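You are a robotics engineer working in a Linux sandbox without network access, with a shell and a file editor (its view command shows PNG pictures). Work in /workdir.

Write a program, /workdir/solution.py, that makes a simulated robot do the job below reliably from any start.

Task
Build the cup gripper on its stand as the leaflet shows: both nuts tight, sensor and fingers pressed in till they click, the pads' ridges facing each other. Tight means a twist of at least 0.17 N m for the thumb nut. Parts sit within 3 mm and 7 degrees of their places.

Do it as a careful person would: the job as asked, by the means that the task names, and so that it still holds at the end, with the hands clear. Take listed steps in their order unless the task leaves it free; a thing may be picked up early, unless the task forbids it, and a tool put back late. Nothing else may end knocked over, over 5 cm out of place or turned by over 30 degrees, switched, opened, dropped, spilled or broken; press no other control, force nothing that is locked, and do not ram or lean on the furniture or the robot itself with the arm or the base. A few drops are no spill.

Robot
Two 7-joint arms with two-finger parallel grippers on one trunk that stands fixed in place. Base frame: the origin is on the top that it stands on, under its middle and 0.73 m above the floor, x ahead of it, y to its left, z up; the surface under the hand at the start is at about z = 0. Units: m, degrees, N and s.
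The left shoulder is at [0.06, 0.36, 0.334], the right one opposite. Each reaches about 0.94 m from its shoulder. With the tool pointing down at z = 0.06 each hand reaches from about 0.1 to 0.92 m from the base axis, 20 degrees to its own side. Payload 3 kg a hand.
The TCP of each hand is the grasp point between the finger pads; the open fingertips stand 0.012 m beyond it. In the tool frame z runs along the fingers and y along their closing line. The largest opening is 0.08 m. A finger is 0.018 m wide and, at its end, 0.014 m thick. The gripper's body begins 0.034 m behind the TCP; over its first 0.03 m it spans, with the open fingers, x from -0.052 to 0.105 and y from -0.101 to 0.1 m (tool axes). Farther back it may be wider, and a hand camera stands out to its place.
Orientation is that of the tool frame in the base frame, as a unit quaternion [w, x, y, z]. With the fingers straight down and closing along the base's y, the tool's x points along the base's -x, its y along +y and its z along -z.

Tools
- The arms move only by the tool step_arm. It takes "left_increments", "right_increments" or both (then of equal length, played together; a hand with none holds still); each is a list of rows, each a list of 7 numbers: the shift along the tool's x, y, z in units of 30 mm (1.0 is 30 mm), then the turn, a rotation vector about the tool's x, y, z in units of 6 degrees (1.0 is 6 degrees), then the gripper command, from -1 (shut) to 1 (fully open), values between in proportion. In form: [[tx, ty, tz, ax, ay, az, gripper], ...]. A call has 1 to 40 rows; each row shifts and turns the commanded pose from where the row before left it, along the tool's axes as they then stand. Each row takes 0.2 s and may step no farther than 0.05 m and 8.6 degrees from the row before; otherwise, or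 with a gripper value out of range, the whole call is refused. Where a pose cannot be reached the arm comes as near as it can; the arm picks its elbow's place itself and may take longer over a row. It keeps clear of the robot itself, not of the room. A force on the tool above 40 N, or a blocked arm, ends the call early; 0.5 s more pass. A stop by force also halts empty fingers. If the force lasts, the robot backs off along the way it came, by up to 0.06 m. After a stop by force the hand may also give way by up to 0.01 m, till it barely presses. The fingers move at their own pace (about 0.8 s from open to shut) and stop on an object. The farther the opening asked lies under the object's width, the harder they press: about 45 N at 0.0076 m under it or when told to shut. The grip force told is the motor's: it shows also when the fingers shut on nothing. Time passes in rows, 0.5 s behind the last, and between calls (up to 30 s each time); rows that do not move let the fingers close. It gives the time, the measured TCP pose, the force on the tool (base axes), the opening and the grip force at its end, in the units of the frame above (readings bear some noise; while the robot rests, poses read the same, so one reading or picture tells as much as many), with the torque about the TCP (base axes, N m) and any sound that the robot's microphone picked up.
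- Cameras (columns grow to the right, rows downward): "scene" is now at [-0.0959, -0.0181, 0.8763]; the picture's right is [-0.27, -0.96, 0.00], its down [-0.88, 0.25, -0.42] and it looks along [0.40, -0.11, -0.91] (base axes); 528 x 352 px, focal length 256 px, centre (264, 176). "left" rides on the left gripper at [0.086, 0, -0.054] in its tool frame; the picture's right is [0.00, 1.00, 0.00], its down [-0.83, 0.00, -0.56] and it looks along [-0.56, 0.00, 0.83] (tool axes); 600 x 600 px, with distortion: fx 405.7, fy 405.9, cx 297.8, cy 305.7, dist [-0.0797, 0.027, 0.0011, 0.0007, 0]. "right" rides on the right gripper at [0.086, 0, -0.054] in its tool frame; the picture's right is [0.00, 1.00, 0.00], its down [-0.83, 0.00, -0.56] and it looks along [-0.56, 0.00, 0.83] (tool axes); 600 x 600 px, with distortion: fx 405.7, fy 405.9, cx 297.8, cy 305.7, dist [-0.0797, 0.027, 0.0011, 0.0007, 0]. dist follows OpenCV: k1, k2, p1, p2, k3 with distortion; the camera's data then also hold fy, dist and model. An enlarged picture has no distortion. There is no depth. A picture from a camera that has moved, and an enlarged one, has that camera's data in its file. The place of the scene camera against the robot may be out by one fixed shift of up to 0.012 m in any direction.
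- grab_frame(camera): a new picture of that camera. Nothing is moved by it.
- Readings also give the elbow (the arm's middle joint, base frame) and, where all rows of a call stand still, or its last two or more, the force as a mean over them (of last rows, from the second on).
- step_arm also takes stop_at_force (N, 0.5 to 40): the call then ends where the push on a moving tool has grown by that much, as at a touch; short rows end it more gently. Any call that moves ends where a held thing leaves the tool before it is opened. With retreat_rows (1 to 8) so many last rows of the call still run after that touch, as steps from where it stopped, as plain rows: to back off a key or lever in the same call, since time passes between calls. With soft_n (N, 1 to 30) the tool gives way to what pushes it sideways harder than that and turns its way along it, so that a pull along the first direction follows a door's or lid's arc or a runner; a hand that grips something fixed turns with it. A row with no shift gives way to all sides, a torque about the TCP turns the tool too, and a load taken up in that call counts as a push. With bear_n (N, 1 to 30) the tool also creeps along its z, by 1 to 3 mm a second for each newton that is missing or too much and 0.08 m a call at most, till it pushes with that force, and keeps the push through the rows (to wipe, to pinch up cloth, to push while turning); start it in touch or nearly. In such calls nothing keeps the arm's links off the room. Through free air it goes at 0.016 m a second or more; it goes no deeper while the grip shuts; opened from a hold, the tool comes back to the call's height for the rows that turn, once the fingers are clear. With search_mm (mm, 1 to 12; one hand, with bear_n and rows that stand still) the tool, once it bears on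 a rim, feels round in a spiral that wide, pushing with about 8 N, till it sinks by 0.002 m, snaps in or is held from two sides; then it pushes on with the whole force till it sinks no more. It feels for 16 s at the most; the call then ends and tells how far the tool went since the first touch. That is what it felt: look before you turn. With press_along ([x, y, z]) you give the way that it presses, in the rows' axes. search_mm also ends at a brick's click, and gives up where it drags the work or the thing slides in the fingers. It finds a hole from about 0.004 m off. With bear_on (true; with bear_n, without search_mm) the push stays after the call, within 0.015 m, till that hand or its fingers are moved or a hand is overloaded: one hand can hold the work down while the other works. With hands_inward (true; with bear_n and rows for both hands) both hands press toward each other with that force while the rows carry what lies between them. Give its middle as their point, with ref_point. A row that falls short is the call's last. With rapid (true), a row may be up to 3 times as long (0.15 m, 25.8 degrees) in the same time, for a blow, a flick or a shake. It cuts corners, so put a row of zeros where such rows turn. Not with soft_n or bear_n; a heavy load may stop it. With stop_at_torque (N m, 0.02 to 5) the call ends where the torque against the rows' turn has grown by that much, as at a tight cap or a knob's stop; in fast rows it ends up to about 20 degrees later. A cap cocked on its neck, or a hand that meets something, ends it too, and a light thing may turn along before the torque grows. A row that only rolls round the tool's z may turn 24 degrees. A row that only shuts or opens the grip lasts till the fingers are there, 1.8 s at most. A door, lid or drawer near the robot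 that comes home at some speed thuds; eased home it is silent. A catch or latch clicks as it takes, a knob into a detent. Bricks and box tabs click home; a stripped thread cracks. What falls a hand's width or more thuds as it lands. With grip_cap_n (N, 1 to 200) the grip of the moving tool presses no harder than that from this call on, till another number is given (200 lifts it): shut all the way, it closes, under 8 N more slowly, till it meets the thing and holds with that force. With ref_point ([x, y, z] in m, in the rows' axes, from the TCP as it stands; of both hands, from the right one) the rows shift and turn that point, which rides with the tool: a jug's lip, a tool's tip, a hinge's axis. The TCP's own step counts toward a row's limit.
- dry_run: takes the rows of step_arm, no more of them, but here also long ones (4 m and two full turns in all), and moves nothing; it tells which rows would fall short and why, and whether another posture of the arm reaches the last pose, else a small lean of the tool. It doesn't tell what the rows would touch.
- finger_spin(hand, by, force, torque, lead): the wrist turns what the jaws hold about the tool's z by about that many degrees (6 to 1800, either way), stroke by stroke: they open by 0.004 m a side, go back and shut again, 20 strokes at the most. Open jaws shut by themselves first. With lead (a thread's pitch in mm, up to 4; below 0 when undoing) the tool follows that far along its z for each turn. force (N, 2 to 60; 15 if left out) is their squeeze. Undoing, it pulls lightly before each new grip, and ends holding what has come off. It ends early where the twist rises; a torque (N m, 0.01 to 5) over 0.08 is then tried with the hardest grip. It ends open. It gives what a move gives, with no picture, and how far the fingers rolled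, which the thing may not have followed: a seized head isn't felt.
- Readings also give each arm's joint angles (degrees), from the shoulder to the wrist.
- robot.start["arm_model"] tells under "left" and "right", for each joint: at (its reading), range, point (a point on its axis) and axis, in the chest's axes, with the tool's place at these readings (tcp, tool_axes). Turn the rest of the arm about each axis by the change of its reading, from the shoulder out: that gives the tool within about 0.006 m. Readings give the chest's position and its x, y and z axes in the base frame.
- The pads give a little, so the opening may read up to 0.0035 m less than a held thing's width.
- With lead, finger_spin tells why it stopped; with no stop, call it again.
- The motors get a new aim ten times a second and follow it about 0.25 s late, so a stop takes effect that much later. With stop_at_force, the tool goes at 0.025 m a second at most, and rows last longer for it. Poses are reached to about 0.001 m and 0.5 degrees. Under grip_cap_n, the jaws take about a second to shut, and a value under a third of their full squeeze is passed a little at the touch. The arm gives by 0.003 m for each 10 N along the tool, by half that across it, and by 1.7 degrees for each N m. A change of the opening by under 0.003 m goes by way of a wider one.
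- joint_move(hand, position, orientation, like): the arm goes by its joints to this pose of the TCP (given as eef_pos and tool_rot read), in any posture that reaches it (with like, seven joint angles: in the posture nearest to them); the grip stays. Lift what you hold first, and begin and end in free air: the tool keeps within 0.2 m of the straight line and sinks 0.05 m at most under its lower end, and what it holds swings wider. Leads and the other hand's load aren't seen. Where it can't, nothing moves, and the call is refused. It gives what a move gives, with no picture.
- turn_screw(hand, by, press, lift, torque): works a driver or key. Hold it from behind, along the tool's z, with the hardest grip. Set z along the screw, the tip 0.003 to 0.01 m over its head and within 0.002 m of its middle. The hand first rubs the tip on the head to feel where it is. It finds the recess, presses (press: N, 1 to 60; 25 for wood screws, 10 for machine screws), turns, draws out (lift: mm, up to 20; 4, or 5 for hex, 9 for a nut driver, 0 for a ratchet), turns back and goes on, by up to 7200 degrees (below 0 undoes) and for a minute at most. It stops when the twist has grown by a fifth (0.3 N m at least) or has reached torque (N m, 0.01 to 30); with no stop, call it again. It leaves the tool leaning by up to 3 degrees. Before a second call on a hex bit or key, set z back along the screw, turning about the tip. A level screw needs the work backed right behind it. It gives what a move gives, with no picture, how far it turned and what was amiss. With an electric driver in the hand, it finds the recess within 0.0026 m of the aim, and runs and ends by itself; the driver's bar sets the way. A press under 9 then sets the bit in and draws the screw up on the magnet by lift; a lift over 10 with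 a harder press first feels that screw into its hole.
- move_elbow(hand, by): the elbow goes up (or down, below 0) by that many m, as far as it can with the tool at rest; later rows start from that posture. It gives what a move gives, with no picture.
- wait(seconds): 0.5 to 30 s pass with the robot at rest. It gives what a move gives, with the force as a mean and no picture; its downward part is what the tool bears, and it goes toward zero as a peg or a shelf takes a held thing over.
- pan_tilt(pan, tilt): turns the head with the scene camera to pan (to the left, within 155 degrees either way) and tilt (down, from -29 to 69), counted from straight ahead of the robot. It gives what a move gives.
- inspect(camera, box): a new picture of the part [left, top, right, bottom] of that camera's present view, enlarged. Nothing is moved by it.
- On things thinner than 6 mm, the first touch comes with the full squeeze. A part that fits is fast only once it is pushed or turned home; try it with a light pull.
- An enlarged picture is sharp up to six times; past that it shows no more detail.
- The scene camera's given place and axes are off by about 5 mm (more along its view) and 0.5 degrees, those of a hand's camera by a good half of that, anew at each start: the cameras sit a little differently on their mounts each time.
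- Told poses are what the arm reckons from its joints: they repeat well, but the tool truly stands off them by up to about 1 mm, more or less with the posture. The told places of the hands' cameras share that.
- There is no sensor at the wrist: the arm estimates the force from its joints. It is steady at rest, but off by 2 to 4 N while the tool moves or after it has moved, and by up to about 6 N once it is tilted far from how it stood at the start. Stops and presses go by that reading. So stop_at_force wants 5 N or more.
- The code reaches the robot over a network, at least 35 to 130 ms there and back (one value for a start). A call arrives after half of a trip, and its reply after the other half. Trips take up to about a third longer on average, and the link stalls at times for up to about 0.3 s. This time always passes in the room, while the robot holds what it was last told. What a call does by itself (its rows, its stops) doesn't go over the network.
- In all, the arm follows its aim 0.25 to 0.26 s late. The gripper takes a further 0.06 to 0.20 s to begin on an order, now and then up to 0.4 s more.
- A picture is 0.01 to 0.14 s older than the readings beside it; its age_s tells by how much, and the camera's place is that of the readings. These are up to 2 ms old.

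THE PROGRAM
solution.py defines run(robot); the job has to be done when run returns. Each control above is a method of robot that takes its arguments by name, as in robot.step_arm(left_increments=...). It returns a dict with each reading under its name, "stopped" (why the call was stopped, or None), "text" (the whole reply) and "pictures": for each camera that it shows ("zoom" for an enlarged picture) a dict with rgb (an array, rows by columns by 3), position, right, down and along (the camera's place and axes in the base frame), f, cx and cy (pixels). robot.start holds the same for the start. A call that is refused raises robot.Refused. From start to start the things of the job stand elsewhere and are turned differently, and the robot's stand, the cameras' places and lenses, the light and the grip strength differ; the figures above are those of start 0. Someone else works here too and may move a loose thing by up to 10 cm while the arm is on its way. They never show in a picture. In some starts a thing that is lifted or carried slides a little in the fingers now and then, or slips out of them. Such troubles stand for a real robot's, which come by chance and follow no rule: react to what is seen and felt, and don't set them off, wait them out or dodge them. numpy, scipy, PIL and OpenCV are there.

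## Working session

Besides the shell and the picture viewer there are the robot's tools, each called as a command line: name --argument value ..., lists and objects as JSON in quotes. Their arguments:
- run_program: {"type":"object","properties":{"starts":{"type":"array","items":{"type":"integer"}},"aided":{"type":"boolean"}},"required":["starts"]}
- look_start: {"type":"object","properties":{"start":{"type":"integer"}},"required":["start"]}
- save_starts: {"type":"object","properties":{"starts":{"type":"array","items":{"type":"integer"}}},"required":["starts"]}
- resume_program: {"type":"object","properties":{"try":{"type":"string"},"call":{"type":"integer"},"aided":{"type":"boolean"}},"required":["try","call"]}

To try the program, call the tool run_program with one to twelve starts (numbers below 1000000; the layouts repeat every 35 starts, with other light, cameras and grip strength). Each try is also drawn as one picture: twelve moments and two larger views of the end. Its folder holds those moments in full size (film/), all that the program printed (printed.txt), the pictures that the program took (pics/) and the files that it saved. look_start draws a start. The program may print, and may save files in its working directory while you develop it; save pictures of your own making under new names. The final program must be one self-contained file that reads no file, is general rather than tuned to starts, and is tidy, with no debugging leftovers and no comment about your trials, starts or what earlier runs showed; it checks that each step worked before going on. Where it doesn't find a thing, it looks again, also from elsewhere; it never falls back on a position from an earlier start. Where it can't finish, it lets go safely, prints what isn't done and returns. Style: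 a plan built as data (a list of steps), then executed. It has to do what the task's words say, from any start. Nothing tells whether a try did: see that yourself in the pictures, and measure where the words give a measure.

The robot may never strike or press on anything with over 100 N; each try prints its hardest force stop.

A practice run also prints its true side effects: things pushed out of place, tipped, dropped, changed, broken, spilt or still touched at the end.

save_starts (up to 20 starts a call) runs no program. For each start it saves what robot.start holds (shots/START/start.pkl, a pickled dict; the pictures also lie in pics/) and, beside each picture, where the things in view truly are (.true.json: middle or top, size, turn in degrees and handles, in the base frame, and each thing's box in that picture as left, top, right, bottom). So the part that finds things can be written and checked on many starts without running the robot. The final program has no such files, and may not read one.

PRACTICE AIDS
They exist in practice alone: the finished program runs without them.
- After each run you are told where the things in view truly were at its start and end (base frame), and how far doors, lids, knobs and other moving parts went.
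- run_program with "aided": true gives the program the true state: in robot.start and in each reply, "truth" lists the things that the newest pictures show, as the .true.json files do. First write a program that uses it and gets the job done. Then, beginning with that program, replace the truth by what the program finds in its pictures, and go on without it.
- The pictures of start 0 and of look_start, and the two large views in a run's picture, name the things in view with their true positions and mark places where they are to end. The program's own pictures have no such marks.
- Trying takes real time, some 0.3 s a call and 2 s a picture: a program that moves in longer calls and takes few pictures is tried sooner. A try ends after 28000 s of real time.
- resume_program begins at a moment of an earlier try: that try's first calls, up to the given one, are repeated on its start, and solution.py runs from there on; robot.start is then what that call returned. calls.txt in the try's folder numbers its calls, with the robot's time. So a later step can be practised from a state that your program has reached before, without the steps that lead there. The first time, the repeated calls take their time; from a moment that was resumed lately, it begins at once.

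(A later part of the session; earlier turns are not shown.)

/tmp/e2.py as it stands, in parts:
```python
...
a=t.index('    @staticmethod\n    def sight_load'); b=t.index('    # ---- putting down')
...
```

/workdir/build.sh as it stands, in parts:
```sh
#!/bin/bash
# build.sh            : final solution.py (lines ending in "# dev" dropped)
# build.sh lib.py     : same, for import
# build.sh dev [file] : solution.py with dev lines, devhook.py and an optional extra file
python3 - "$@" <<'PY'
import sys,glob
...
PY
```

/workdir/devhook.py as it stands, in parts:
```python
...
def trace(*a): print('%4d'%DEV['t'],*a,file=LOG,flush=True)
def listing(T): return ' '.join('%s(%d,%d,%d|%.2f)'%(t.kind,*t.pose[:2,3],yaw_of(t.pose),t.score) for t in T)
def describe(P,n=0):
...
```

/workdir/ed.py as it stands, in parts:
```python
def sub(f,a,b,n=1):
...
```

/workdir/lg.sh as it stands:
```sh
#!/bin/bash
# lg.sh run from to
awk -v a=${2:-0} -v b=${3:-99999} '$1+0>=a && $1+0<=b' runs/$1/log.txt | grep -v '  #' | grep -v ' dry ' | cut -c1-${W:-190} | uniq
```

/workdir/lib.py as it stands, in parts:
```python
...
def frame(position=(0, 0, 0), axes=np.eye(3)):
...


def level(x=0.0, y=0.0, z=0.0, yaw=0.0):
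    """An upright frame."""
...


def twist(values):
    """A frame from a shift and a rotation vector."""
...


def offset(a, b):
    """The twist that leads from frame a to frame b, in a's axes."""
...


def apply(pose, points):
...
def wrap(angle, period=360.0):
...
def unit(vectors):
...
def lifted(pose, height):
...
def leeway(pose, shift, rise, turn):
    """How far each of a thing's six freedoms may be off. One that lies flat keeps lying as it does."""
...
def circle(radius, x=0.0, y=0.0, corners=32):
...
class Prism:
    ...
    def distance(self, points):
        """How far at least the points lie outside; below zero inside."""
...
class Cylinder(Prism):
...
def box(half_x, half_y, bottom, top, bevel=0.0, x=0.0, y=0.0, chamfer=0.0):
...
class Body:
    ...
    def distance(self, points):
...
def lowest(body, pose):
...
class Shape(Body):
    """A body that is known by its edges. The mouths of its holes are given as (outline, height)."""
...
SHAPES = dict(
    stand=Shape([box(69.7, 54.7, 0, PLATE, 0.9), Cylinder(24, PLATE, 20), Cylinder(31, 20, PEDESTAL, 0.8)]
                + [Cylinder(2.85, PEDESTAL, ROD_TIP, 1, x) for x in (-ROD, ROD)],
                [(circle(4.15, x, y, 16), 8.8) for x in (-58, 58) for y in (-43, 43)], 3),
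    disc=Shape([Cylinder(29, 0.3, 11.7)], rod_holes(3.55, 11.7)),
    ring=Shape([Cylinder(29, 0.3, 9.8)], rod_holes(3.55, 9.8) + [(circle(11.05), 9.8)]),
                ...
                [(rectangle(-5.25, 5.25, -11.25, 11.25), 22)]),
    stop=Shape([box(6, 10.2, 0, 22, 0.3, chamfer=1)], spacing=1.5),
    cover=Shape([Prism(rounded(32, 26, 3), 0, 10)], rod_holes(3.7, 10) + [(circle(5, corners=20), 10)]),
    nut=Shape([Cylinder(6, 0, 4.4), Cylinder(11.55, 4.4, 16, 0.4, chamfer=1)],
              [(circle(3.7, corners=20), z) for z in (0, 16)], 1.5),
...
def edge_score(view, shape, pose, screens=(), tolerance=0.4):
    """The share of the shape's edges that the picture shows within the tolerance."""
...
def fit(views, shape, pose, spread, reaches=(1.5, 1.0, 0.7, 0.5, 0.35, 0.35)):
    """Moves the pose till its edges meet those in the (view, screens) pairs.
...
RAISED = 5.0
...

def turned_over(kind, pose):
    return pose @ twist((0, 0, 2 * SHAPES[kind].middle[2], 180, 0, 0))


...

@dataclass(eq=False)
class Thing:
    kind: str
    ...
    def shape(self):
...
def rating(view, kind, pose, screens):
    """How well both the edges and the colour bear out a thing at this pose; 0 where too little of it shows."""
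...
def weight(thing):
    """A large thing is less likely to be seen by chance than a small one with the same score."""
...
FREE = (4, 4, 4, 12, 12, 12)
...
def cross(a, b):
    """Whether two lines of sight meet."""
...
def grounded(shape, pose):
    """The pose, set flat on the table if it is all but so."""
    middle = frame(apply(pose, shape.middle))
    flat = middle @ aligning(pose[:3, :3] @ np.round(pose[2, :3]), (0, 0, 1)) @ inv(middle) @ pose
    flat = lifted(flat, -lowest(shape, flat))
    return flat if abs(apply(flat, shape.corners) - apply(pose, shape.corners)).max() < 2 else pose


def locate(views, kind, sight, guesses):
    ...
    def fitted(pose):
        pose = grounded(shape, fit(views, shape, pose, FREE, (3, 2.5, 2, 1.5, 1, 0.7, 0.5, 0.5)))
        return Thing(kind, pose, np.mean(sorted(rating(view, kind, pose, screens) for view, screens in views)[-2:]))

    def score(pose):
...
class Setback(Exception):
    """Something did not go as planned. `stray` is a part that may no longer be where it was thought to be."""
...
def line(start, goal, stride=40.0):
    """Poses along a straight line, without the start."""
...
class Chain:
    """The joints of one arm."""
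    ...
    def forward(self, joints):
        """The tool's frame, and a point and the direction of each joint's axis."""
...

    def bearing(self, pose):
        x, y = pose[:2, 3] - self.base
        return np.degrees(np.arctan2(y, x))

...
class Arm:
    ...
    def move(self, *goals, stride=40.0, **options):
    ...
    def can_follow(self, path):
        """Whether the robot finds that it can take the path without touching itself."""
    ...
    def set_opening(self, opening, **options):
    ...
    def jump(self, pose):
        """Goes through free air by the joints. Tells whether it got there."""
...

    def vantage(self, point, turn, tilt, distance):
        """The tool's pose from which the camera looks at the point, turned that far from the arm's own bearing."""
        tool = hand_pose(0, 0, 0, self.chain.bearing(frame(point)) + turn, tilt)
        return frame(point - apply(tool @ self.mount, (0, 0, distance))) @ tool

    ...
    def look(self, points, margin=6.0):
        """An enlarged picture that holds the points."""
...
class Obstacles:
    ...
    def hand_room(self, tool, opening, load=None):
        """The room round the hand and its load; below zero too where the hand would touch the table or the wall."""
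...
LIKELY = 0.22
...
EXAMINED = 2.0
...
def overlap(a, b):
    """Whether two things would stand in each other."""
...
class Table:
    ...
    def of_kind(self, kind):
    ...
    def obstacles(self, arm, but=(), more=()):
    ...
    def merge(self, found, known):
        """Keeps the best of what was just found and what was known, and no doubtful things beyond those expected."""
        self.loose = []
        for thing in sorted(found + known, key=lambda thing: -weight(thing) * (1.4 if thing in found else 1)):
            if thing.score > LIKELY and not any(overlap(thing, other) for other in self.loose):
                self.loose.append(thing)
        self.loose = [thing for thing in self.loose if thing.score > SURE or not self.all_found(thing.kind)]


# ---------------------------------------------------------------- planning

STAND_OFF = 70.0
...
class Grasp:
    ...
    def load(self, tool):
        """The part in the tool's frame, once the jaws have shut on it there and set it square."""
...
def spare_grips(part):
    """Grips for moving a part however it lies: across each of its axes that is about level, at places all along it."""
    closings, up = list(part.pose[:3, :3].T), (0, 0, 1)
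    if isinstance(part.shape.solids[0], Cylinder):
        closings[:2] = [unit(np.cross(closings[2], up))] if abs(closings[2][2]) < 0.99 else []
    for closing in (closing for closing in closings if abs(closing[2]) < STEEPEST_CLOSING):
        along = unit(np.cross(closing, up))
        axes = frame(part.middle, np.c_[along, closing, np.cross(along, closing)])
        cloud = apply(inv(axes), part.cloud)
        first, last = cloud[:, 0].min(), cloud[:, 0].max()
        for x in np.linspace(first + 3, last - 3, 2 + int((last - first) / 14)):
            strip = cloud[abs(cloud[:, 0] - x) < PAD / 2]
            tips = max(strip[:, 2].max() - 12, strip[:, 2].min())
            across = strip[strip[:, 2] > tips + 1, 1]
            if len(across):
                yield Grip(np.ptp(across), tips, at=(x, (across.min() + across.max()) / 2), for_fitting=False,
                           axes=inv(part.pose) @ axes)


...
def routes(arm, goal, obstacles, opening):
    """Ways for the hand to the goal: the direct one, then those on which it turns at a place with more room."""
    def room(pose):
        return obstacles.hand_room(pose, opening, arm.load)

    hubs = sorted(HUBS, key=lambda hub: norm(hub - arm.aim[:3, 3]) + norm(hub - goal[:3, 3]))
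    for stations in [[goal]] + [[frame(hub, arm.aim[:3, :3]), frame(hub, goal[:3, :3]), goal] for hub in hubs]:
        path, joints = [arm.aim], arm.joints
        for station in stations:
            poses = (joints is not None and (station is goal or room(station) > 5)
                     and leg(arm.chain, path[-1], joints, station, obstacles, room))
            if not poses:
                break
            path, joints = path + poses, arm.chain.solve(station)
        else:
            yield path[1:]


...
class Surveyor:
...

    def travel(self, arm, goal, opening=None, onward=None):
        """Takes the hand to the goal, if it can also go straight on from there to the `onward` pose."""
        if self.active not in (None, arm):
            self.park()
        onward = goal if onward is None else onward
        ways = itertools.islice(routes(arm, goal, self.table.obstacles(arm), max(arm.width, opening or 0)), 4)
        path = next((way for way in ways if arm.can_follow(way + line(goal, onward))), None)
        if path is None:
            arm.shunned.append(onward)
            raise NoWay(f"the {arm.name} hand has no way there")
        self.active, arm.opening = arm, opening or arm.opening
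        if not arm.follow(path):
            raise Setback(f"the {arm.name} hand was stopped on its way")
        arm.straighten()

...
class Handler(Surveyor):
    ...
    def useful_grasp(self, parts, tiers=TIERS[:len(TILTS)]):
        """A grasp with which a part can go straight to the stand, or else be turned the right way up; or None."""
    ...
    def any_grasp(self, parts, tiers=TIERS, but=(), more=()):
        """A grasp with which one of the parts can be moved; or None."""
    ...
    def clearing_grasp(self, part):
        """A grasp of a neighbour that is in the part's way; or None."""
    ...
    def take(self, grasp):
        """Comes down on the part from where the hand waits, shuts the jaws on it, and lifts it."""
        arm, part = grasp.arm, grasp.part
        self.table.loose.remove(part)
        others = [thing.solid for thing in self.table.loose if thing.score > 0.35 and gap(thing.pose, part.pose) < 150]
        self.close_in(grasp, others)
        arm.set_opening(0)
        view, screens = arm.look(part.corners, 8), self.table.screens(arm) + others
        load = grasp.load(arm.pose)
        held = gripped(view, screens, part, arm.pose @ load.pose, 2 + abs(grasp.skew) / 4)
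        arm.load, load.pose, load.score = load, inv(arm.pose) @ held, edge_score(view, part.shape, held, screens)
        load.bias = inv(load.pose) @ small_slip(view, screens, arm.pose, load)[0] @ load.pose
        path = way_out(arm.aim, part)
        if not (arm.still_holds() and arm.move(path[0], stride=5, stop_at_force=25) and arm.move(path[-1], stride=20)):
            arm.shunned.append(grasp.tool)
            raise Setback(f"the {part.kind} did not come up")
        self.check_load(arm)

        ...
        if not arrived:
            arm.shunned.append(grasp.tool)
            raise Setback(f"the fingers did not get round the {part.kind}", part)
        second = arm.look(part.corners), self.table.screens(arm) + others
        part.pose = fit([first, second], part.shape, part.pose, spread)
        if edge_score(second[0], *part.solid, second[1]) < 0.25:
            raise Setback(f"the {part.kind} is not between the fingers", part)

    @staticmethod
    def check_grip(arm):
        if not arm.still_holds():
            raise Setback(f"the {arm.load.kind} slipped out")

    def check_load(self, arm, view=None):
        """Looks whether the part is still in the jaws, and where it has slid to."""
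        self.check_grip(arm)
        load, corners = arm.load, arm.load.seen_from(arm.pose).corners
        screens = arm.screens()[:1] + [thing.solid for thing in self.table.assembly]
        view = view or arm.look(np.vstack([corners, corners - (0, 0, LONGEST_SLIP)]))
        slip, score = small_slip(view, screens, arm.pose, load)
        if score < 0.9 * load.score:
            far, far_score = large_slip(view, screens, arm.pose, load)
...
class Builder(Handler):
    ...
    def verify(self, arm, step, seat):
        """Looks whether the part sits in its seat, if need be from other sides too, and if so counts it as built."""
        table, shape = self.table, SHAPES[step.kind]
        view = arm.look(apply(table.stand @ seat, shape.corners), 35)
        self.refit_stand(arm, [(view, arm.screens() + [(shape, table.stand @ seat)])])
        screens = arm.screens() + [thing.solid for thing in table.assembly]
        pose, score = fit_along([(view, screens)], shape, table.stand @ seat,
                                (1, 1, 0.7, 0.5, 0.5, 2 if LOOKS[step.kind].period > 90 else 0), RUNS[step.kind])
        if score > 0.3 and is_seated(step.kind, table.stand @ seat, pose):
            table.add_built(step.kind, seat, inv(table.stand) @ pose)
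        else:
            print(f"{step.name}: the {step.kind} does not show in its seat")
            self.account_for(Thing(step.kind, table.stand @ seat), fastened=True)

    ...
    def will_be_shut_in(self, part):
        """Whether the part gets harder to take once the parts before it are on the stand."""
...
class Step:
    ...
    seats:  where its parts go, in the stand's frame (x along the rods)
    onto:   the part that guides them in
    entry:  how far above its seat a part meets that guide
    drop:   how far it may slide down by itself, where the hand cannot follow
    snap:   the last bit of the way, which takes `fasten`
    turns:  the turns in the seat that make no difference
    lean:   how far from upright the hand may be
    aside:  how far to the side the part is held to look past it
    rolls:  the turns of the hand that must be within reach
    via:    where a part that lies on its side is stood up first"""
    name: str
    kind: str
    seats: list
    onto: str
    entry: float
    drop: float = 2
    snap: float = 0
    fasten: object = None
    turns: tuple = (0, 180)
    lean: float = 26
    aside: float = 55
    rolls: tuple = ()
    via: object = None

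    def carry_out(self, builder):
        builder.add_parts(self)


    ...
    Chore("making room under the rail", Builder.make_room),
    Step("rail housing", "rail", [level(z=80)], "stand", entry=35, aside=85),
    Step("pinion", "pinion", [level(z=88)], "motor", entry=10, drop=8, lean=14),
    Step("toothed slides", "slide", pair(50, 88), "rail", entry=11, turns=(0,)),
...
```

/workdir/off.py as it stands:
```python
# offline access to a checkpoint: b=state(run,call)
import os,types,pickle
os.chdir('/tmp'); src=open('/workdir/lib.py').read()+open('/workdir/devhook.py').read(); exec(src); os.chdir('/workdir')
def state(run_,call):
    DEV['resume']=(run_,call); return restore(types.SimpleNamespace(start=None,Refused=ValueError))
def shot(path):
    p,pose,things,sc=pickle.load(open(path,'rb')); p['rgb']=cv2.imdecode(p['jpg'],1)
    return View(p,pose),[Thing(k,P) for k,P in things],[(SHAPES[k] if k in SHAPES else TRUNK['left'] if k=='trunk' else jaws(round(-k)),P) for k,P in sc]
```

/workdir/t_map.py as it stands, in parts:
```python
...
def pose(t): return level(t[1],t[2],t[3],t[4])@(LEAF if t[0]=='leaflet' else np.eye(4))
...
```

View /tmp/m.png

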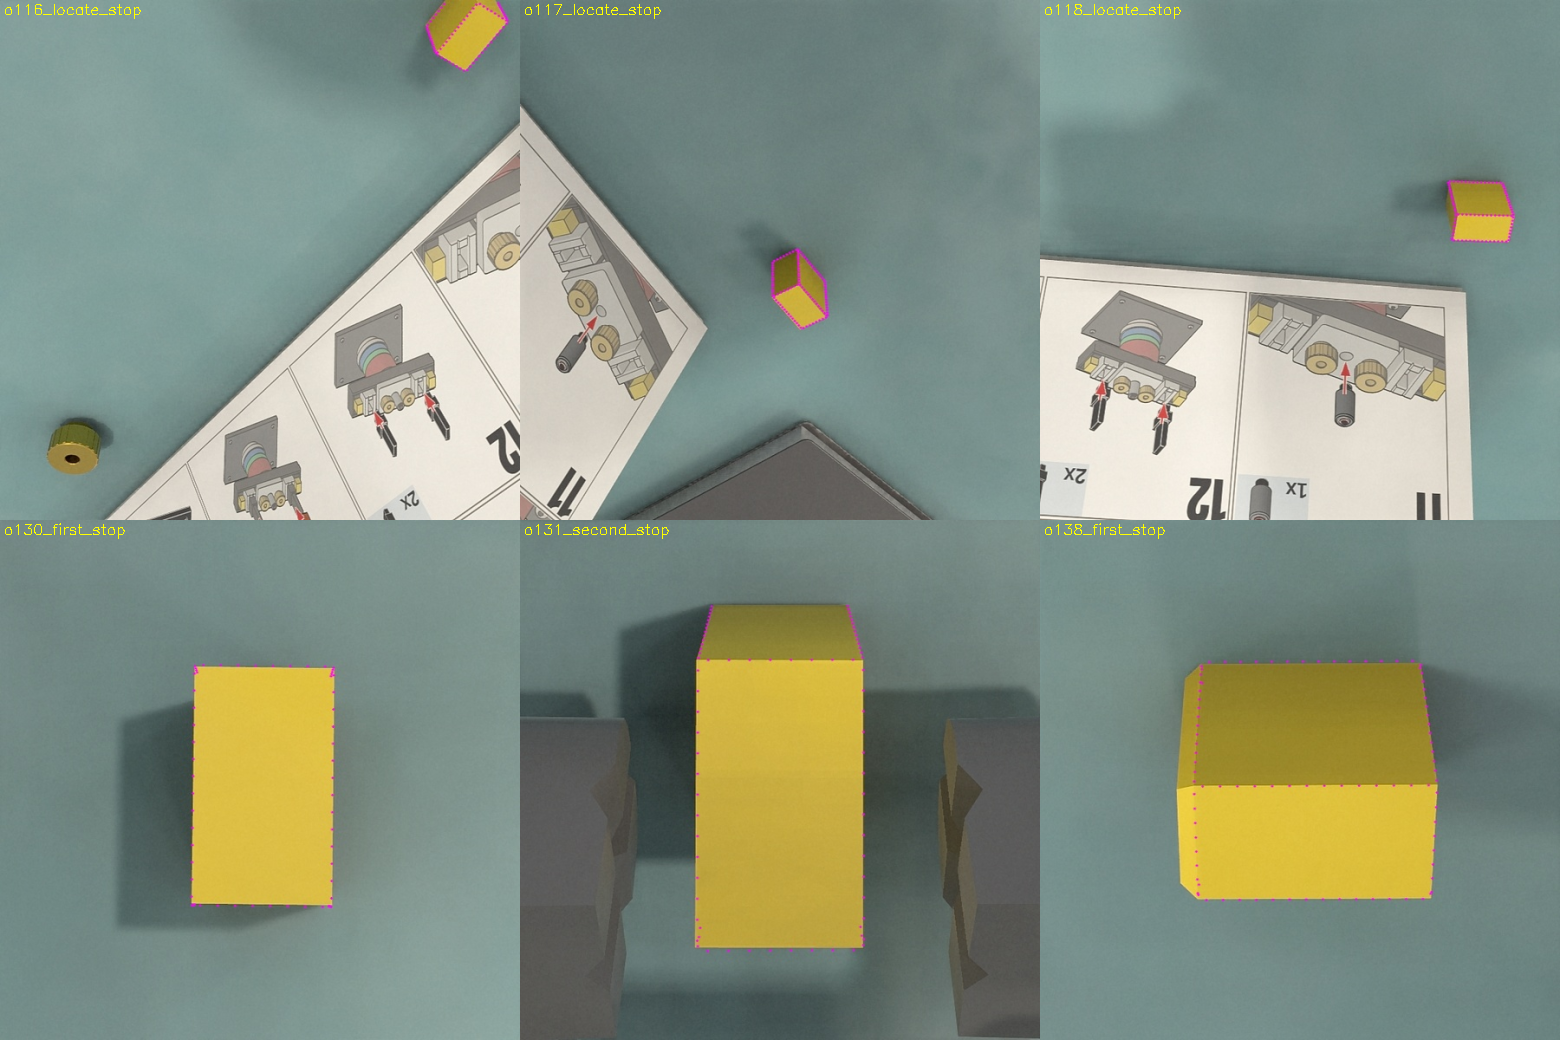

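```bash
cd /workdir && grep -h SETBACK runs/034_start{354,357,365,366}/log.txt | cut -c1-120; for r in 034_start366 033_start218; do n=$(grep -n 'passed its limit' runs/$r/log.txt | head -1 | cut -d: -f1); sed -n "$((n-14)),$((n+8))p" runs/$r/log.txt | cut -c1-330; echo; done; ./lg.sh 034_start360 640 860 | cut -c1-150 | head -70
```

```text
 244 SETBACK the fingers did not get round the disc
 536 SETBACK the right hand was stopped on its way
1472 SETBACK the pad did not come up
 922    # err right 1 [ 0.22  0.08 -0.46] [-1.5 -0.3 -2.3]
 923    # err right 0 [-0.28 -0.62 -0.36] [-2.6 -2.4 -1.5]
 925    # err right 1 [-0.78 -0.52  0.34] [-6.5 -3.7  1.9]
 926    # err right 0 [-0.68 -0.52  0.34] [-2.1  0.2  0.3]
 928    # err right 1 [ 0.22 -0.22 -0.36] [-1.9 -1.5  0.6]
 929    # err right 0 [-0.18 -0.62 -0.06] [-1.8 -3.4 -1.3]
 930    # err right 1 [-0.78 -0.62  0.54] [-5.8 -3.9  1. ]
 932    # err right 0 [-0.78 -0.52  0.54] [-2.5 -0.2 -0.2]
 934    # err right 1 [-0.18  0.58 -0.36] [-3.8 -0.2 -1.2]
 935    # err right 0 [-0.68 -0.32 -0.56] [-5.2 -2.  -1. ]
 937    # err right 1 [ 0.02 -0.02  0.14] [-2.9  0.9 -3.2]
 938    # err right 0 [ 0.02 -0.02  0.14] [-3.1  2.1 -3.3]
 940    # err right 1 [ 0.32  0.48 -0.36] [-1.1 -1.9 -0.6]
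 941    # err right 0 [-0.38 -0.52 -0.76] [-4.2 -4.8  0.3]
 942    stop right stopped in row 6 (right hand): the force on the tool passed its limit at 40 N (the readings are from after the [ -0.3    0.74   0.06   0.11   0.04 -30.82]
 944    # err right 0 [ 0.   0.  -0.1] [-1.1 -0.2 -1.9]
 946    # err right 1 [ 0.22  0.08 -0.06] [-0.9 -1.2 -0.9]
 947    # err right 0 [-0.28 -0.72 -0.16] [-0.7 -2.3 -1.7]
 948    # err right 1 [0.52 0.18 0.04] [-0.3  0.7  0. ]
 949    # err right 0 [0.52 0.18 0.04] [-0.9  1.4 -0.5]
 951    # err right 1 [ 0.32 -0.42 -0.56] [-1.7  0.1 -0.5]
 963    EXTRA finger_spin {'fingers rolled': 1.0, 'strokes': 2}
 963   spin the twist at the wrist rose to the torque asked for 1.0

1083    # err left 0 [-0.01  0.33  0.04] [-0.5  1.9  0.4]
1084    # err left 15 [-0.21  0.43  0.44] [0.9 2.1 2.2]
1085    # err left 50 [-0.62  0.16 -0.44] [1.5 1.8 0. ]
1086   seat [-0.04 -0.02 -0.35 -0.03 -0.07 -0.  ] 0.87 stand [359.76  50.78  -0.22  89.8 ]
1086    # o183_seat_nut
1094    # err left 686 [-2.   -0.83  0.8 ] [ 0.8 -0.5  0. ]
1094    # joints left [-41.  -26.  -16.9 136.8  -7.9  68.2   6.7]
1101    # err right 787 [-2.72 -0.02 -0.63] [ 2.3 -1.8  1. ]
1101    # joints right [ 31.6   5.1  20.9 138.8  -2.9  36.6 -35.5]
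1102    # err right 20 [-1.32  0.18 -0.03] [ 2.6 -1.5  0.6]
1104    # err right 30 [-0.62  0.38 -0.33] [ 2.3 -1.8  1.5]
1105    # err right 0 [-0.27  0.13 -0.2 ] [ 2.3 -1.7  1.5]
1107    # err right 0 [-0.52 -0.32 -0.13] [ 3.3 -2.   0.4]
1108    # err right 0 [-0.42 -0.12 -0.23] [ 3.5 -1.   0.4]
1109    stop right stopped in row 4 (right hand): the force on the tool passed its limit at 40 N (the readings are from after the [  0.03  -0.    -0.37  -0.16   0.08 -77.33]
1110    # err right 0 [-0.2 -0.1 -0.1] [ 1.5 -2.  -0.1]
1111    # err right 1 [-0.32 -0.32 -0.23] [ 2.  -2.8  0.8]
1118    EXTRA finger_spin {'fingers rolled': 50.0, 'strokes': 1}
1118   spin None 50.0
1118    # err right 0 [0. 0. 0.] [ 1.4 -3.2  0.2]
1120    # err right 1 [-0.12  0.18  0.47] [ 2.2 -1.   0.3]
1121    # err right 0 [-0.42 -0.22  0.47] [ 0.  -4.1  2.2]
1123    # err right 1 [-0.22 -0.82  0.27] [ 3.9 -0.6 -0.3]

 648   close 0.99 [ 0.17  0.12 -0.34 -0.   -0.    0.01] 0.99
 650   took shut [ 0.1   0.08  0.01 -0.    0.01  1.79] w 19.4 bias [-0.56  0.01  0.29  0.07  0.52 -0.06] 0.98
 653 SETBACK the stop slipped out
 711   located stop(295,199,-150|0.91) [ 0.01  1.   -0.01 12.26] 3 [290.68 208.68   0.   290.68 208.68 135.  ] 2
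 711 == checkpoint stop call 510
 711 grasp left stop(295,199,-150|2.00) [288 213 18 yaw -60 tilt 45] 0 26.0 126
 739   close 0.93 [ 0.06  0.15 -0.03 -0.   -0.4  -0.  ] 0.97
 741   took shut [ 0.67 -0.   -0.32  0.01 -2.03  0.03] w 11.4 bias [-0.01 -0.18  0.01 -0.24  0.06  0.02] 0.0
 745   load [-0.07 -0.    0.15  0.04  0.27 -0.02] 0.0
 745   load [-0.1   0.    0.13  0.05  0.32 -0.03] 0.0
 745   put stop(320,180,148|0.60) [ 0. -0.  1.  0.] [323 185 16 yaw -121 tilt -24]
 750   load [-0.09  0.02  0.22  0.05  0.4  -0.03] 0.0
 760 == checkpoint stop call 541
 760 grasp right stop(320,180,148|0.60) [322 178 24 yaw -31 tilt 0] 0 34.0 75
 784   close 0.74 [-0.89 -0.04 -1.41 -0.    0.   -0.05] 0.77
 787   took shut [-0.13 -0.61  0.   -0.    0.    0.21] w 21.0 bias [ 0.03 -0.05  0.05 -0.12  0.1  -0.02] 0.91
 791   load [-0.16 -0.01  0.12 -0.12 -0.32  0.03] 0.9
 791   fitting [ 72.   0.  88. 180.] 0.0 0
 799   load [-0.12 -0.06  0.09 -0.07 -0.44 -0.01] 0.95
 803   load [ 0.18 -0.02 -0.07 -0.07 -0.01 -0.02] 0.92
 803   sight rail [360.39 -49.72   0.02  90.07] off seat [ 0.61 -0.07 -0.07] 0.63
 805    miss [-0.03 -0.18 -0.19]
 806   entered [-0.23 -0.18  6.71] [0.2 0.2 0.1]
 808   lowered [0.57 0.82 1.91] [-1.3  3.   2.1]
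 808 SETBACK not lowered
 809   fitting [ 72.   0.  88. 180.] 0.0 0
 814   load [-0.14 -0.05  0.09 -0.05 -0.42 -0.02] 0.96
 818   load [ 0.13 -0.03 -0.05 -0.1   0.03  0.  ] 0.92
 818   sight rail [360.34 -49.77   0.02  89.97] off seat [ 0.31 -0.08 -0.13] 0.67
 820    miss [-0.54 -0.03  0.01]
 821   entered [-0.44 -0.03  6.41] [0.6 0.  1.4]
 823   lowered [0.56 0.57 1.61] [0.1 0.5 2.6]
 824 == checkpoint lowered call 592
 828   seat [ 0.41  0.3  -0.09 -0.03  0.05 -0.06] 0.45 stand [360.63 -49.51   0.01  90.08]
 828 == checkpoint stop call 597
 828 grasp left stop(168,274,-77|0.63) [168 272 19 yaw -77 tilt 45] 0 34.0 163
 853   close 0.98 [ 0.13 -0.01 -0.35 -0.   -0.    0.02] 0.99
 856   took shut [ 0.16 -0.25  0.    0.    0.   -0.95] w 19.6 bias [ 0.07 -0.03  0.37  0.08 -0.18  0.03] 0.85
 859   load [ 0.11  0.03 -0.14  0.06 -0.01  0.06] 0.89
 859   load [ 0.16  0.03 -0.17  0.06 -0.05  0.05] 0.9
 859   put stop(290,210,72|0.60) [-0.  0.  1.  0.] [289 208 19 yaw -106 tilt 45]
```

```bash
cd /workdir && grep -l 'did not get round the disc' runs/034*/log.txt; grep -l 'pad did not come up' runs/034*/log.txt; r=$(grep -l 'did not get round the disc' runs/034*/log.txt | cut -d/ -f2); W=230 ./lg.sh $r 160 290 | tail -n +4 | head -20; r=$(grep -l 'pad did not come up' runs/034*/log.txt| cut -d/ -f2); W=230 ./lg.sh $r 1440 1560 | head -24;  W=200 ./lg.sh 034_start378 470 600 | head -20
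```

```text
runs/034_start365/log.txt
runs/034_start365/log.txt
 162 == checkpoint room call 111
 162 grasp right pinion(379,254,6|0.46) [379 254 17 yaw 36 tilt 0] 0 30.0 80
 188   close 1.16 [ 0.09 -0.01 -0.31 -0.   -0.   -0.47] 0.73
 191   took shut [ 0.36 -0.01  0.01  0.   -0.   -1.73] w 15.2 bias [ 0.01  0.    0.1   0.17 -0.59 -0.04] 0.63
 194   load [ 0.05 -0.   -0.06  0.07 -0.18  0.02] 0.63
 194   load [ 0.05  0.   -0.04  0.07 -0.22 -0.  ] 0.62
 194   put pinion(350,-120,16|0.60) [-0.  0.  1.  0.] [349 -120 17 yaw 32 tilt 0]
 199   load [ 0.04 -0.02 -0.04  0.02 -0.11  0.04] 0.61
 210 == checkpoint disc call 140
 210 grasp right disc(130,218,58|0.67) [131 218 16 yaw 163 tilt -22] 0 72.0 111
 244    stop right stopped in row 3 (right hand): the force on the tool changed by as much as was asked; the commanded pose now l [  0.85  -1.9  -10.    -0.77   0.38   0.45]
 244 SETBACK the fingers did not get round the disc
 254   located disc(119,146,-119|0.35) [-0.  -0.   1.  -0.3] 2 [129.54 218.82   0.   129.54 218.82 135.  ] 2
 272    stop right time: 272.3
 272 == checkpoint disc call 174
1443   seat [ 0.57 -0.85 -0.2   0.04  0.12  0.14] 0.87 stand [359.52 150.64  -0.13  89.97]
1443 == checkpoint pad call 1095
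1443 grasp right pad(332,-7,88|0.78) [332 -7 24 yaw 88 tilt 0] 0 45.0 78
1466   close 0.97 [-0.07  0.03  0.11 -0.   -0.   -0.11] 0.95
1469   took shut [ 0.25 -0.14  0.03 -0.   -0.   -1.13] w 31.1 bias [-0.27  0.05  0.26  0.29 -0.31  0.08] 0.92
1472    stop right stopped in row 4 (right hand): the held thing left the tool; the commanded pose is now the measured one [ 0.19  0.16  0.14 -0.07  0.25 -0.  ]
1472 SETBACK the pad did not come up
1489   located pad(331,-18,89|0.87) [0. 0. 1. 0.] 3 [331.71  -4.41   0.   331.71  -4.41 135.  ] 3
1489 == checkpoint pad call 1131
1489 grasp left pad(331,-18,89|2.00) [331 -19 25 yaw 89 tilt -12] 0 45.0 118
1528   close 0.96 [-0.19  0.02  0.17 -0.   -0.   -0.06] 0.93
1530   took shut [-0.23  0.22  0.04  0.   -0.   -0.18] w 30.7 bias [-0.31  0.01  0.12 -0.   -0.05 -0.  ] 0.91
1534   load [ 0.07 -0.02 -0.02  0.16 -0.4  -0.01] 0.9
1534   fitting [ 50.   0. 138. 180.] 0.0 62
1546   load [ 0.   -0.04  0.05 -0.07 -0.2   0.05] 0.96
1549   load [ 0.19 -0.02 -0.04 -0.08 -0.17  0.02] 0.93
1549   sight finger [359.7  149.73  -0.46  90.01] off seat [-0.66 -0.7   0.21] 0.83
1551    miss [ 0.24  0.44 -0.09]
1552   entered [ 0.04  0.54 24.91] [ 1.5 -1.2  0.7]
1554   lowered [ 0.44 -0.26  0.31] [ 0.9 -1.7  4.4]
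1555 == checkpoint lowered call 1167
1558    bore 8 [ 0.54 -0.26 -0.09] [-0.3 -1.7  5.4] 
 470   entered [-0.08  0.11  6.  ] [ 0.1 -1.6  0.5]
 471   lowered [-0.08  0.41  0.4 ] [ 0.3 -0.5  0.7]
 472 == checkpoint lowered call 329
 477   seat [ 0.19 -0.4   0.66 -0.02 -0.24  0.43] 0.72 stand [360.63 149.62  -0.12  89.81]
 477 == checkpoint slide call 334
 477 grasp right slide(146,-107,-163|0.64) [148 -107 27 yaw 16 tilt 24] 0 52.0 115
 493   close 0.71 [ 0. -0. -0. -0. -0.  0.] 0.05
 493 SETBACK the slide is not between the fingers
 558   located slide(171,-196,-166|0.58) [ 0.01  0.06  1.   -0.71] 3 [ 113.1  -117.13    0.    113.1  -117.13  135.  ] 6
 587   located slide(171,-195,-166|0.72) [-0. -0.  1.  0.] 3 [ 147.14 -201.64    0.    212.05 -149.41  135.  ] 3
 587 == checkpoint slide call 403
 587 grasp left slide(171,-195,-166|2.00) [172 -195 26 yaw -166 tilt -12] 0 52.0 88
```

```bash
cd /workdir && export OMP_NUM_THREADS=1 && cat > t_c.py <<'E'
from off import *
import glob
def test(kind,shapes,pat):
    files=sorted(glob.glob(pat))[:24]
    for name,sh in shapes.items():
        sc=[];dz=[]
        for f in files:
            v,T,s=shot(f); P=T[0].pose
            F=fit([(v,s)],sh,P,leeway(P,1,.3,2)); sc.append(edge_score(v,sh,F,s,.2)); dz.append(offset(P,F)[:3])
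        print(kind,name,len(files),np.mean(sc).round(3),np.mean(dz,0))
test('stop',{c:Shape([box(6,10.2,0,22,b,chamfer=c)],spacing=1.5) for c,b in ((1,.3),(1.5,.3),(1.6,.1),(2,.3))},'runs/034*/o*_second_stop.pkl')
test('nut',{c:Shape([Cylinder(c,0,4.4),Cylinder(11.55,4.4,16,.4,chamfer=1)],[(circle(3.7,corners=20),z) for z in (0,16)],1.5) for c in (6,7)},'runs/034*/o*_second_nut.pkl')
E
python3 t_c.py; cat ed.py; sed -n 1,60p t_plan.py
```

```text
stop 1 24 0.887 [-0.02  0.02  0.01]
stop 1.5 24 0.871 [-0.03  0.03  0.01]
stop 1.6 24 0.901 [-0.03  0.04 -0.05]
stop 2 24 0.832 [-0.01  0.03  0.01]
nut 6 22 0.848 [0.01 0.02 0.03]
nut 7 22 0.85 [0.02 0.05 0.07]
def sub(f,a,b,n=1):
    import glob
    f=glob.glob('/workdir/src/'+f+'*')[0] if f[:2].isdigit() else f
    t=open(f).read(); assert a in t,(f,a); open(f,'w').write(t.replace(a,b) if n==0 else t.replace(a,b,n))
# offline walk through the plan on the true layouts: python3 t_plan.py 0 1 2 ...
import sys; from off import *
LAY=pickle.load(open('v/layouts.pkl','rb')); ST=pickle.load(open('v/stands.pkl','rb'))
LAY[0].append(('pad',73,-479,0,-19,0))
for k,v in (pickle.load(open('v/more.pkl','rb')) if os.path.exists('v/more.pkl') else {}).items(): LAY[k]+=v
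LEAF=frame(axes=np.roll(np.eye(3),1,axis=0))
def thing(t):
    if t[5]>45:
        f=np.array([o[1:3] for o in cur if o[0]=='finger']).mean(0)
        return Thing(t[0],level(t[1],t[2],0,np.degrees(np.arctan2(t[2]-f[1],t[1]-f[0])))@LYING['sensor'][0]@level(z=-15.5),.8)
    return Thing(t[0],level(t[1],t[2],t[3],t[4])@(LEAF if t[0]=='leaflet' else np.eye(4)),.8)
out=[]
def jumpto(arm,p): arm.aim=arm.pose=p; j=arm.chain.solve(p); arm.joints=arm.joints if j is None else j
Arm.can_follow=lambda s,path: True
def follow(s,path): jumpto(s,path[-1]); return True
Arm.follow=follow
class Sim(Builder):
    def look_round(s,arm): pass
    def check_load(s,arm,view=None): pass
    def take(s,g):
        tilt=np.degrees(np.arccos(min(1,-g.tool[2,2]))); s.last='%s(%d,%d)%s t%d s%d'%(g.part.kind,*g.part.pose[:2,3],g.arm.name[0],round(tilt),g.skew)
        if tilt>30: out.append(s.last)
        g.arm.load=g.load(g.tool); g.arm.opening=0; g.arm.width=g.grip.width; s.table.loose.remove(g.part); jumpto(g.arm,way_out(g.tool,g.part)[-1])
    def set_down(s,arm,tool,part):
        out.append('PUT %s->(%d,%d) z%.1f'%(s.last,*part.middle[:2],part.pose[2,2])); arm.load=None; return True
    def aim_at(s,arm,step,seat): s.go_beside(arm,step,seat); return s.table.stand@seat
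    def lower(s,arm,step,seat,drop):
        if 'standing' in step.name: out.append('perched drop %.0f lean %d'%(drop,np.degrees(np.arccos(-(seat@inv(arm.load.pose))[2,2]))))
        jumpto(arm,backed(lifted(seat,drop)@inv(arm.load.pose),50)); return True
    def let_go(s,arm): arm.load=None
    def verify(s,arm,step,seat): s.table.add_built(step.kind,seat,seat)
    def attempt(s,name,action):
        try: action()
        except Setback as e:
            out.append('!%s: %s'%(name,e))
            if 'no way to take' in str(e) or 'no place' in str(e): raise
def checkpoint(*a): pass
for st in PLAN:
    if isinstance(st,Step): object.__setattr__(st,'fasten',None)
rb=types.SimpleNamespace(start=pickle.load(open('shots/0/start.pkl','rb')))
def setup(n):
    global cur
    cur=LAY[n]; b=Sim(rb,[s for s in PLAN if isinstance(s,Step)]); T=b.table; T.stand=upright(ST[n])
    TH=[thing(t) for t in cur]; T.leaflet=next((t for t in TH if t.kind=='leaflet'),Thing('leaflet',level(680,T.stand[1,3],0,-90)@LEAF)); T.loose=[t for t in TH if t.kind!='leaflet']
    if not T.of_kind('holder'): f=T.of_kind('finger'); T.loose.append(Thing('holder',level(*(f[0].pose[:2,3]+f[1].pose[:2,3])/2,0,yaw_of(f[0].pose))))
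    for a in b.arms: jumpto(a,a.parking)
    return b
if __name__=='__main__':
  for n in map(int,sys.argv[1:]):
    out.clear(); t0=time.time(); b=setup(n); T=b.table
    for step in PLAN[1:]:
        if isinstance(step,Step):
            while len(T.of_kind(step.kind))<len(T.open_seats(step)): b.verify(None,step,T.open_seats(step)[0])
        try: b.make_room() if 'room' in step.name else isinstance(step,Step) and b.add_parts(step)
        except Setback as e:
            out.append('FAIL '+step.name+' '+listing(T.of_kind(step.kind) if isinstance(step,Step) else []))
            for a in b.arms: a.load=None
            if isinstance(step,Step):
                T.loose=[t for t in T.loose if t.kind!=step.kind]
                for seat in T.open_seats(step): b.verify(None,step,seat)
```

```bash
cd /workdir && export OMP_NUM_THREADS=1 && cat > e1.py <<'E'
from ed import sub
sub('20','box(6, 10.2, 0, 22, 0.3, chamfer=1)','box(6, 10.2, 0, 22, 0.1, chamfer=1.6)')
sub('20','Cylinder(6, 0, 4.4)','Cylinder(7, 0, 4.4)')
# A: doubles
sub('55','''@dataclass(eq=False)
class Built''','''def pierces(a, b):
    """Whether the one thing would reach well into the other anywhere."""
    return (norm(a.middle - b.middle) < a.shape.radius + b.shape.radius
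            and b.shape.distance(apply(inv(b.pose), a.cloud)).min() < -2.5)


@dataclass(eq=False)
class Built''')
sub('55','''        """Keeps the best of what was just found and what was known, and no doubtful things beyond those expected."""
        self.loose = []
        for thing in sorted(found + known, key=lambda thing: -weight(thing) * (1.4 if thing in found else 1)):
            if thing.score > LIKELY and not any(overlap(thing, other) for other in self.loose):
                self.loose.append(thing)
''','''        """Keeps the best of what was just found and what was known, and no doubtful things beyond those expected."""
        def clashes(thing, other):
            dubious = thing.kind == other.kind or len(self.of_kind(thing.kind)) >= self.expected[thing.kind]
            return overlap(thing, other) or dubious and pierces(thing, other)

        self.loose = []
        for thing in sorted(found + known, key=lambda thing: -weight(thing) * (1.4 if thing in found else 1)):
            if thing.score > LIKELY and not any(clashes(thing, other) for other in self.loose):
                self.loose.append(thing)
''')
# B: floating poses, stop on its edge, stricter seat
sub('37','''apply(pose, shape.corners)).max() < 2 else pose''','''apply(pose, shape.corners)).max() < 3 else pose''')
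sub('37','''        pose = grounded(shape, fit(views, shape, pose, FREE, (3, 2.5, 2, 1.5, 1, 0.7, 0.5, 0.5)))
        return Thing(kind, pose, np.mean(sorted(rating(view, kind, pose, screens) for view, screens in views)[-2:]))
''','''        pose = fit(views, shape, pose, FREE, (3, 2.5, 2, 1.5, 1, 0.7, 0.5, 0.5))
        shown = np.mean(sorted(rating(view, kind, pose, screens) for view, screens in views)[-2:])
        afloat = max(abs(lowest(shape, pose)) - 0.5, 0) * (lowest(shape, pose) < RAISED)
        return Thing(kind, grounded(shape, pose), shown / (1 + afloat / 10))
''')
sub('35','''def turned_over(kind, pose):
    return pose @ twist((0, 0, 2 * SHAPES[kind].middle[2], 180, 0, 0))
''','''def turned_over(kind, pose, angle=180):
    middle = level(z=SHAPES[kind].middle[2])
    return pose @ middle @ twist((0, 0, 0, angle, 0, 0)) @ inv(middle)
''')
sub('72','''        arm.set_opening(0)
        view, screens = arm.look(part.corners, 8)''','''        arm.set_opening(0)
        if part.kind == "stop" and grasp.grip.for_fitting and arm.width > grasp.grip.width + 0.5:
            on_edge = grounded(part.shape, turned_over(part.kind, part.pose, 90))
            self.table.loose.append(Thing(part.kind, on_edge, EXAMINED))
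            raise Setback("the stop is too wide between the fingers, so it stands on its edge")
        view, screens = arm.look(part.corners, 8)''')
sub('75','if score > 0.3 and is_seated','if score > step.shows and is_seated')
sub('80','''    rolls:  the turns''','''    shows:  the least share of its edges that a picture of the seated part bears out
    rolls:  the turns''')
sub('80','''    rolls: tuple = ()''','''    shows: float = 0.55
    rolls: tuple = ()''')
sub('80','entry=35, aside=85)','entry=35, aside=85, shows=0.3)')
sub('80','entry=10, drop=8, lean=14)','entry=10, drop=8, lean=14, shows=0.35)')
# D: spare grips reach below the widest level
sub('60','''            tips = max(strip[:, 2].max() - 12, strip[:, 2].min())
''','''            widest = strip[abs(strip[:, 1] - np.mean([strip[:, 1].min(), strip[:, 1].max()])) > np.ptp(strip[:, 1]) / 2 - 0.2]
            tips = max(min(strip[:, 2].max() - 12, widest[:, 2].max() - 7), strip[:, 2].min())
''')
E
python3 e1.py; grep -n "def spare_grips" -A22 src/60*; python3 - <<'E'
import pickle,numpy as np
s=pickle.load(open('/workdir/shots/0/start.pkl','rb'))
print(np.array(s['arm_model']['left']['range']),np.array(s['arm_model']['left']['axis']).round(2))
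E
```

```text
114:def spare_grips(part):
115-    """Grips for moving a part however it lies: across each of its axes that is about level, at places all along it."""
116-    closings, up = list(part.pose[:3, :3].T), (0, 0, 1)
117-    if isinstance(part.shape.solids[0], Cylinder):
118-        closings[:2] = [unit(np.cross(closings[2], up))] if abs(closings[2][2]) < 0.99 else []
119-    for closing in (closing for closing in closings if abs(closing[2]) < STEEPEST_CLOSING):
120-        along = unit(np.cross(closing, up))
121-        axes = frame(part.middle, np.c_[along, closing, np.cross(along, closing)])
122-        cloud = apply(inv(axes), part.cloud)
123-        first, last = cloud[:, 0].min(), cloud[:, 0].max()
124-        for x in np.linspace(first + 3, last - 3, 2 + int((last - first) / 14)):
125-            strip = cloud[abs(cloud[:, 0] - x) < PAD / 2]
126-            widest = strip[abs(strip[:, 1] - np.mean([strip[:, 1].min(), strip[:, 1].max()])) > np.ptp(strip[:, 1]) / 2 - 0.2]
127-            tips = max(min(strip[:, 2].max() - 12, widest[:, 2].max() - 7), strip[:, 2].min())
128-            across = strip[strip[:, 2] > tips + 1, 1]
129-            if len(across):
130-                yield Grip(np.ptp(across), tips, at=(x, (across.min() + across.max()) / 2), for_fitting=False,
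131-                           axes=inv(part.pose) @ axes)
132-
133-
134-def grasps(arms, part, tier):
135-    """The grasps that suit the part as it lies, whatever stands round it."""
136-    grips = spare_grips(part) if tier.spare else GRIPS[part.kind]
[[-164.  164.]
 [ -99.   99.]
 [-164.  164.]
 [   6.  174.]
 [-164.  164.]
 [ -33.  179.]
 [-209.  119.]] [[ 0.    0.   -1.  ]
 [ 0.52  0.86  0.  ]
 [-0.13  0.08 -0.99]
 [ 0.58  0.81 -0.01]
 [-0.74  0.54  0.4 ]
 [ 0.59  0.81  0.  ]
 [ 0.   -0.    1.  ]]
```

```bash
cd /workdir && export OMP_NUM_THREADS=1 && cat > e2.py <<'E'
from ed import sub
sub('60','''            widest = strip[abs(strip[:, 1] - np.mean([strip[:, 1].min(), strip[:, 1].max()])) > np.ptp(strip[:, 1]) / 2 - 0.2]
            tips = max(min(strip[:, 2].max() - 12, widest[:, 2].max() - 7), strip[:, 2].min())
''','''            tips = max(min(strip[:, 2].max() - 12, highest_tips), strip[:, 2].min())
''')
sub('60','''    """Grips for moving a part however it lies: across each of its axes that is about level, at places all along it."""
    closings, up = list(part.pose[:3, :3].T), (0, 0, 1)
    if isinstance(part.shape.solids[0], Cylinder):
        closings[:2] = [unit(np.cross(closings[2], up))] if abs(closings[2][2]) < 0.99 else []
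''','''    """Grips for moving a part however it lies: across each of its axes that is about level, at places all along it.

    A round part is taken below its middle, lest it be squeezed out."""
    closings, up, highest_tips = list(part.pose[:3, :3].T), (0, 0, 1), np.inf
    if isinstance(part.shape.solids[0], Cylinder):
        closings[:2], highest_tips = [unit(np.cross(closings[2], up))] if abs(closings[2][2]) < 0.99 else [], -5
''')
sub('40','''    def bearing(self, pose):''','''    @staticmethod
    def untwisted(joints):
        """The same posture, told without half a turn in both the first and the third joint."""
        return np.r_[wrap(joints[:3] * (1, -1, 1) + (180, 0, 180)), joints[3:]] if abs(joints[2]) > 90 else joints

    def bearing(self, pose):''')
sub('60','path, joints = [arm.aim], arm.joints','path, joints = [arm.aim], Chain.untwisted(arm.joints)')
sub('40','''    def vantage(self''','''    def break_out(self):
        """Feels its way up and toward its own base, and from there takes its parking pose by the joints."""
        self.move(lifted(self.aim, max(210 - self.aim[2, 3], 0)), stop_at_force=15)
        handy = (*self.chain.base + 480 * unit(self.aim[:2, 3] - self.chain.base), 380)
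        self.move(frame(handy, self.aim[:3, :3]), stop_at_force=15)
        if self.pose[2, 3] > 330:
            self.jump(self.parking)

    def vantage(self''')
sub('70','''        onward = goal if onward is None else onward
        ways = itertools.islice(routes(arm, goal, self.table.obstacles(arm), max(arm.width, opening or 0)), 4)
        path = next((way for way in ways if arm.can_follow(way + line(goal, onward))), None)
        if path is None:
''','''        onward = goal if onward is None else onward
        path = self.way(arm, goal, opening, onward)
        if path is None and self.way(arm, arm.parking, None, arm.parking) is None:
            trace("  break out", arm.name, describe(arm.aim), arm.joints)  # dev
            arm.break_out()
            path = self.way(arm, goal, opening, onward)
        if path is None:
''')
sub('70','''    def travel(self''','''    def way(self, arm, goal, opening, onward):
        paths = itertools.islice(routes(arm, goal, self.table.obstacles(arm), max(arm.width, opening or 0)), 4)
        return next((path for path in paths if arm.can_follow(path + line(goal, onward))), None)

    def travel(self''')
E
python3 e2.py && ./build.sh lib.py && cat > t_a.py <<'E'
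from off import *
b=state('034_start360',1007); a=b.arms[0]; T=b.table
print(a.joints, describe(a.aim), a.load, Chain.untwisted(a.joints), offset(a.chain.forward(a.joints)[0],a.chain.forward(Chain.untwisted(a.joints))[0]))
O=T.obstacles(a); print('room',O.hand_room(a.aim,a.width))
print([len(p) for p in itertools.islice(routes(a,a.parking,O,a.width),4)])
for r,c in (('034_start378',108),('034_start377',963)):
    b=state(r,c); T=b.table; n=len(T.loose); print(listing(T.loose)); T.merge([],T.loose); print(n,len(T.loose))
    if '378' in r: print([(t.kind,b.will_be_shut_in(t)) for t in T.loose if t.kind=='sensor'])
    else:
        v,th,sc=shot('runs/034_start377/o202_locate_sensor.pkl'); T.merge([Thing('sensor',th[0].pose,EXAMINED)],T.loose); print(listing(T.loose))
        P=T.of_kind('sensor')
        for g in (b.useful_grasp(P),b.any_grasp(P),b.clearing_grasp(P[0])): print(g and (g.arm.name,g.part.kind,describe(g.tool),g.cost))
E
python3 t_a.py
```

```text
[ -88.   -62.   145.2   73.8   13.    39.5 -122.3] [396 -351 89 yaw 170 tilt 24] None [  92.    62.   -34.8   73.8   13.    39.5 -122.3] [-0.03  0.08 -0.02 -0.01  0.   -0.  ]
room 12.0
[187, 173, 169, 170]
slide(419,-96,157|0.68) pad(392,-169,164|0.80) rail(241,32,83|0.63) pad(267,-243,132|0.64) nut(318,-183,0|0.61) slide(146,-107,-163|0.64) motor(349,476,79|0.70) cover(494,326,14|0.67) stop(394,549,86|0.75) holder(533,-158,85|0.46) sensor(347,75,0|0.68) stop(179,533,85|0.67) finger(536,-96,87|0.56) notebook(656,619,102|0.31) nut(458,-8,0|0.57) finger(528,-220,86|0.47) pinion(409,373,0|0.57) sensor(350,75,0|0.53) ring(381,248,7|0.44) disc(160,206,106|0.44)
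20 19
[('sensor', True)]
pad(482,-271,29|0.91) pad(509,76,-171|0.84) notebook(662,618,102|0.45) holder(465,-135,89|0.53) finger(465,-197,90|0.68) finger(465,-72,91|0.46) pad(500,86,103|0.48)
7 6
sensor(488,118,-15|2.00) pad(482,-271,29|0.91) pad(509,76,-171|0.84) notebook(662,618,102|0.45) holder(465,-135,89|0.53) finger(465,-197,90|0.68) finger(465,-72,91|0.46)
None
('right', 'sensor', '[488 102 15 yaw 164 tilt 12]', np.float64(97.36759901264526))
('right', 'pad', '[509 76 25 yaw 8 tilt 12]', np.float64(82.10367111467222))
```

```bash
cd /workdir && export OMP_NUM_THREADS=1; (timeout 540 python3 t_mc.py 2000 2400 2 > /tmp/mc1.txt 2>&1 &) ; timeout 540 python3 t_mc.py 2001 2400 2 > /tmp/mc2.txt 2>&1; sleep 2; cat /tmp/mc1.txt /tmp/mc2.txt | cut -c1-4 | sort | uniq -c; grep -hv '^ok' /tmp/mc1.txt /tmp/mc2.txt | cut -c1-260
```

```text
      2 
      4     
     12   Fi
      2 Attr
      1 Duri
      2 FAIL
      2 Trac
    265 ok  
Traceback (most recent call last):
  File "<string>", line 1093, in call
AttributeError: 'types.SimpleNamespace' object has no attribute 'step_arm'

During handling of the above exception, another exception occurred:

Traceback (most recent call last):
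  File "/workdir/t_mc.py", line 34, in <module>
    try: b.add_parts(st); res='ok  '
         ~~~~~~~~~~~^^^^
  File "<string>", line 2502, in add_parts
  File "/workdir/t_plan.py", line 33, in attempt
    try: action()
         ~~~~~~^^
  File "<string>", line 2502, in <lambda>
  File "<string>", line 2488, in advance
  File "<string>", line 2176, in put_down
  File "<string>", line 1756, in travel
  File "<string>", line 1201, in break_out
  File "<string>", line 1130, in move
  File "<string>", line 1110, in play
  File "<string>", line 1094, in call
AttributeError: 'types.SimpleNamespace' object has no attribute 'Refused'
FAIL 2061 L7 pinion stand+plate at(339,-84) rel(-35,18) up[-0.7 -0.7  0. ] 6s !pinion: no way to take the part was found | no way to take the part was found
FAIL 2085 L21 nut origin at(278,-42) rel(-89,80) up[-0.7  0.1  0.7] 50s nut(284,-41)r t45 s0 | !thumb nuts: no place was found for the nut | no place was found for the nut
```

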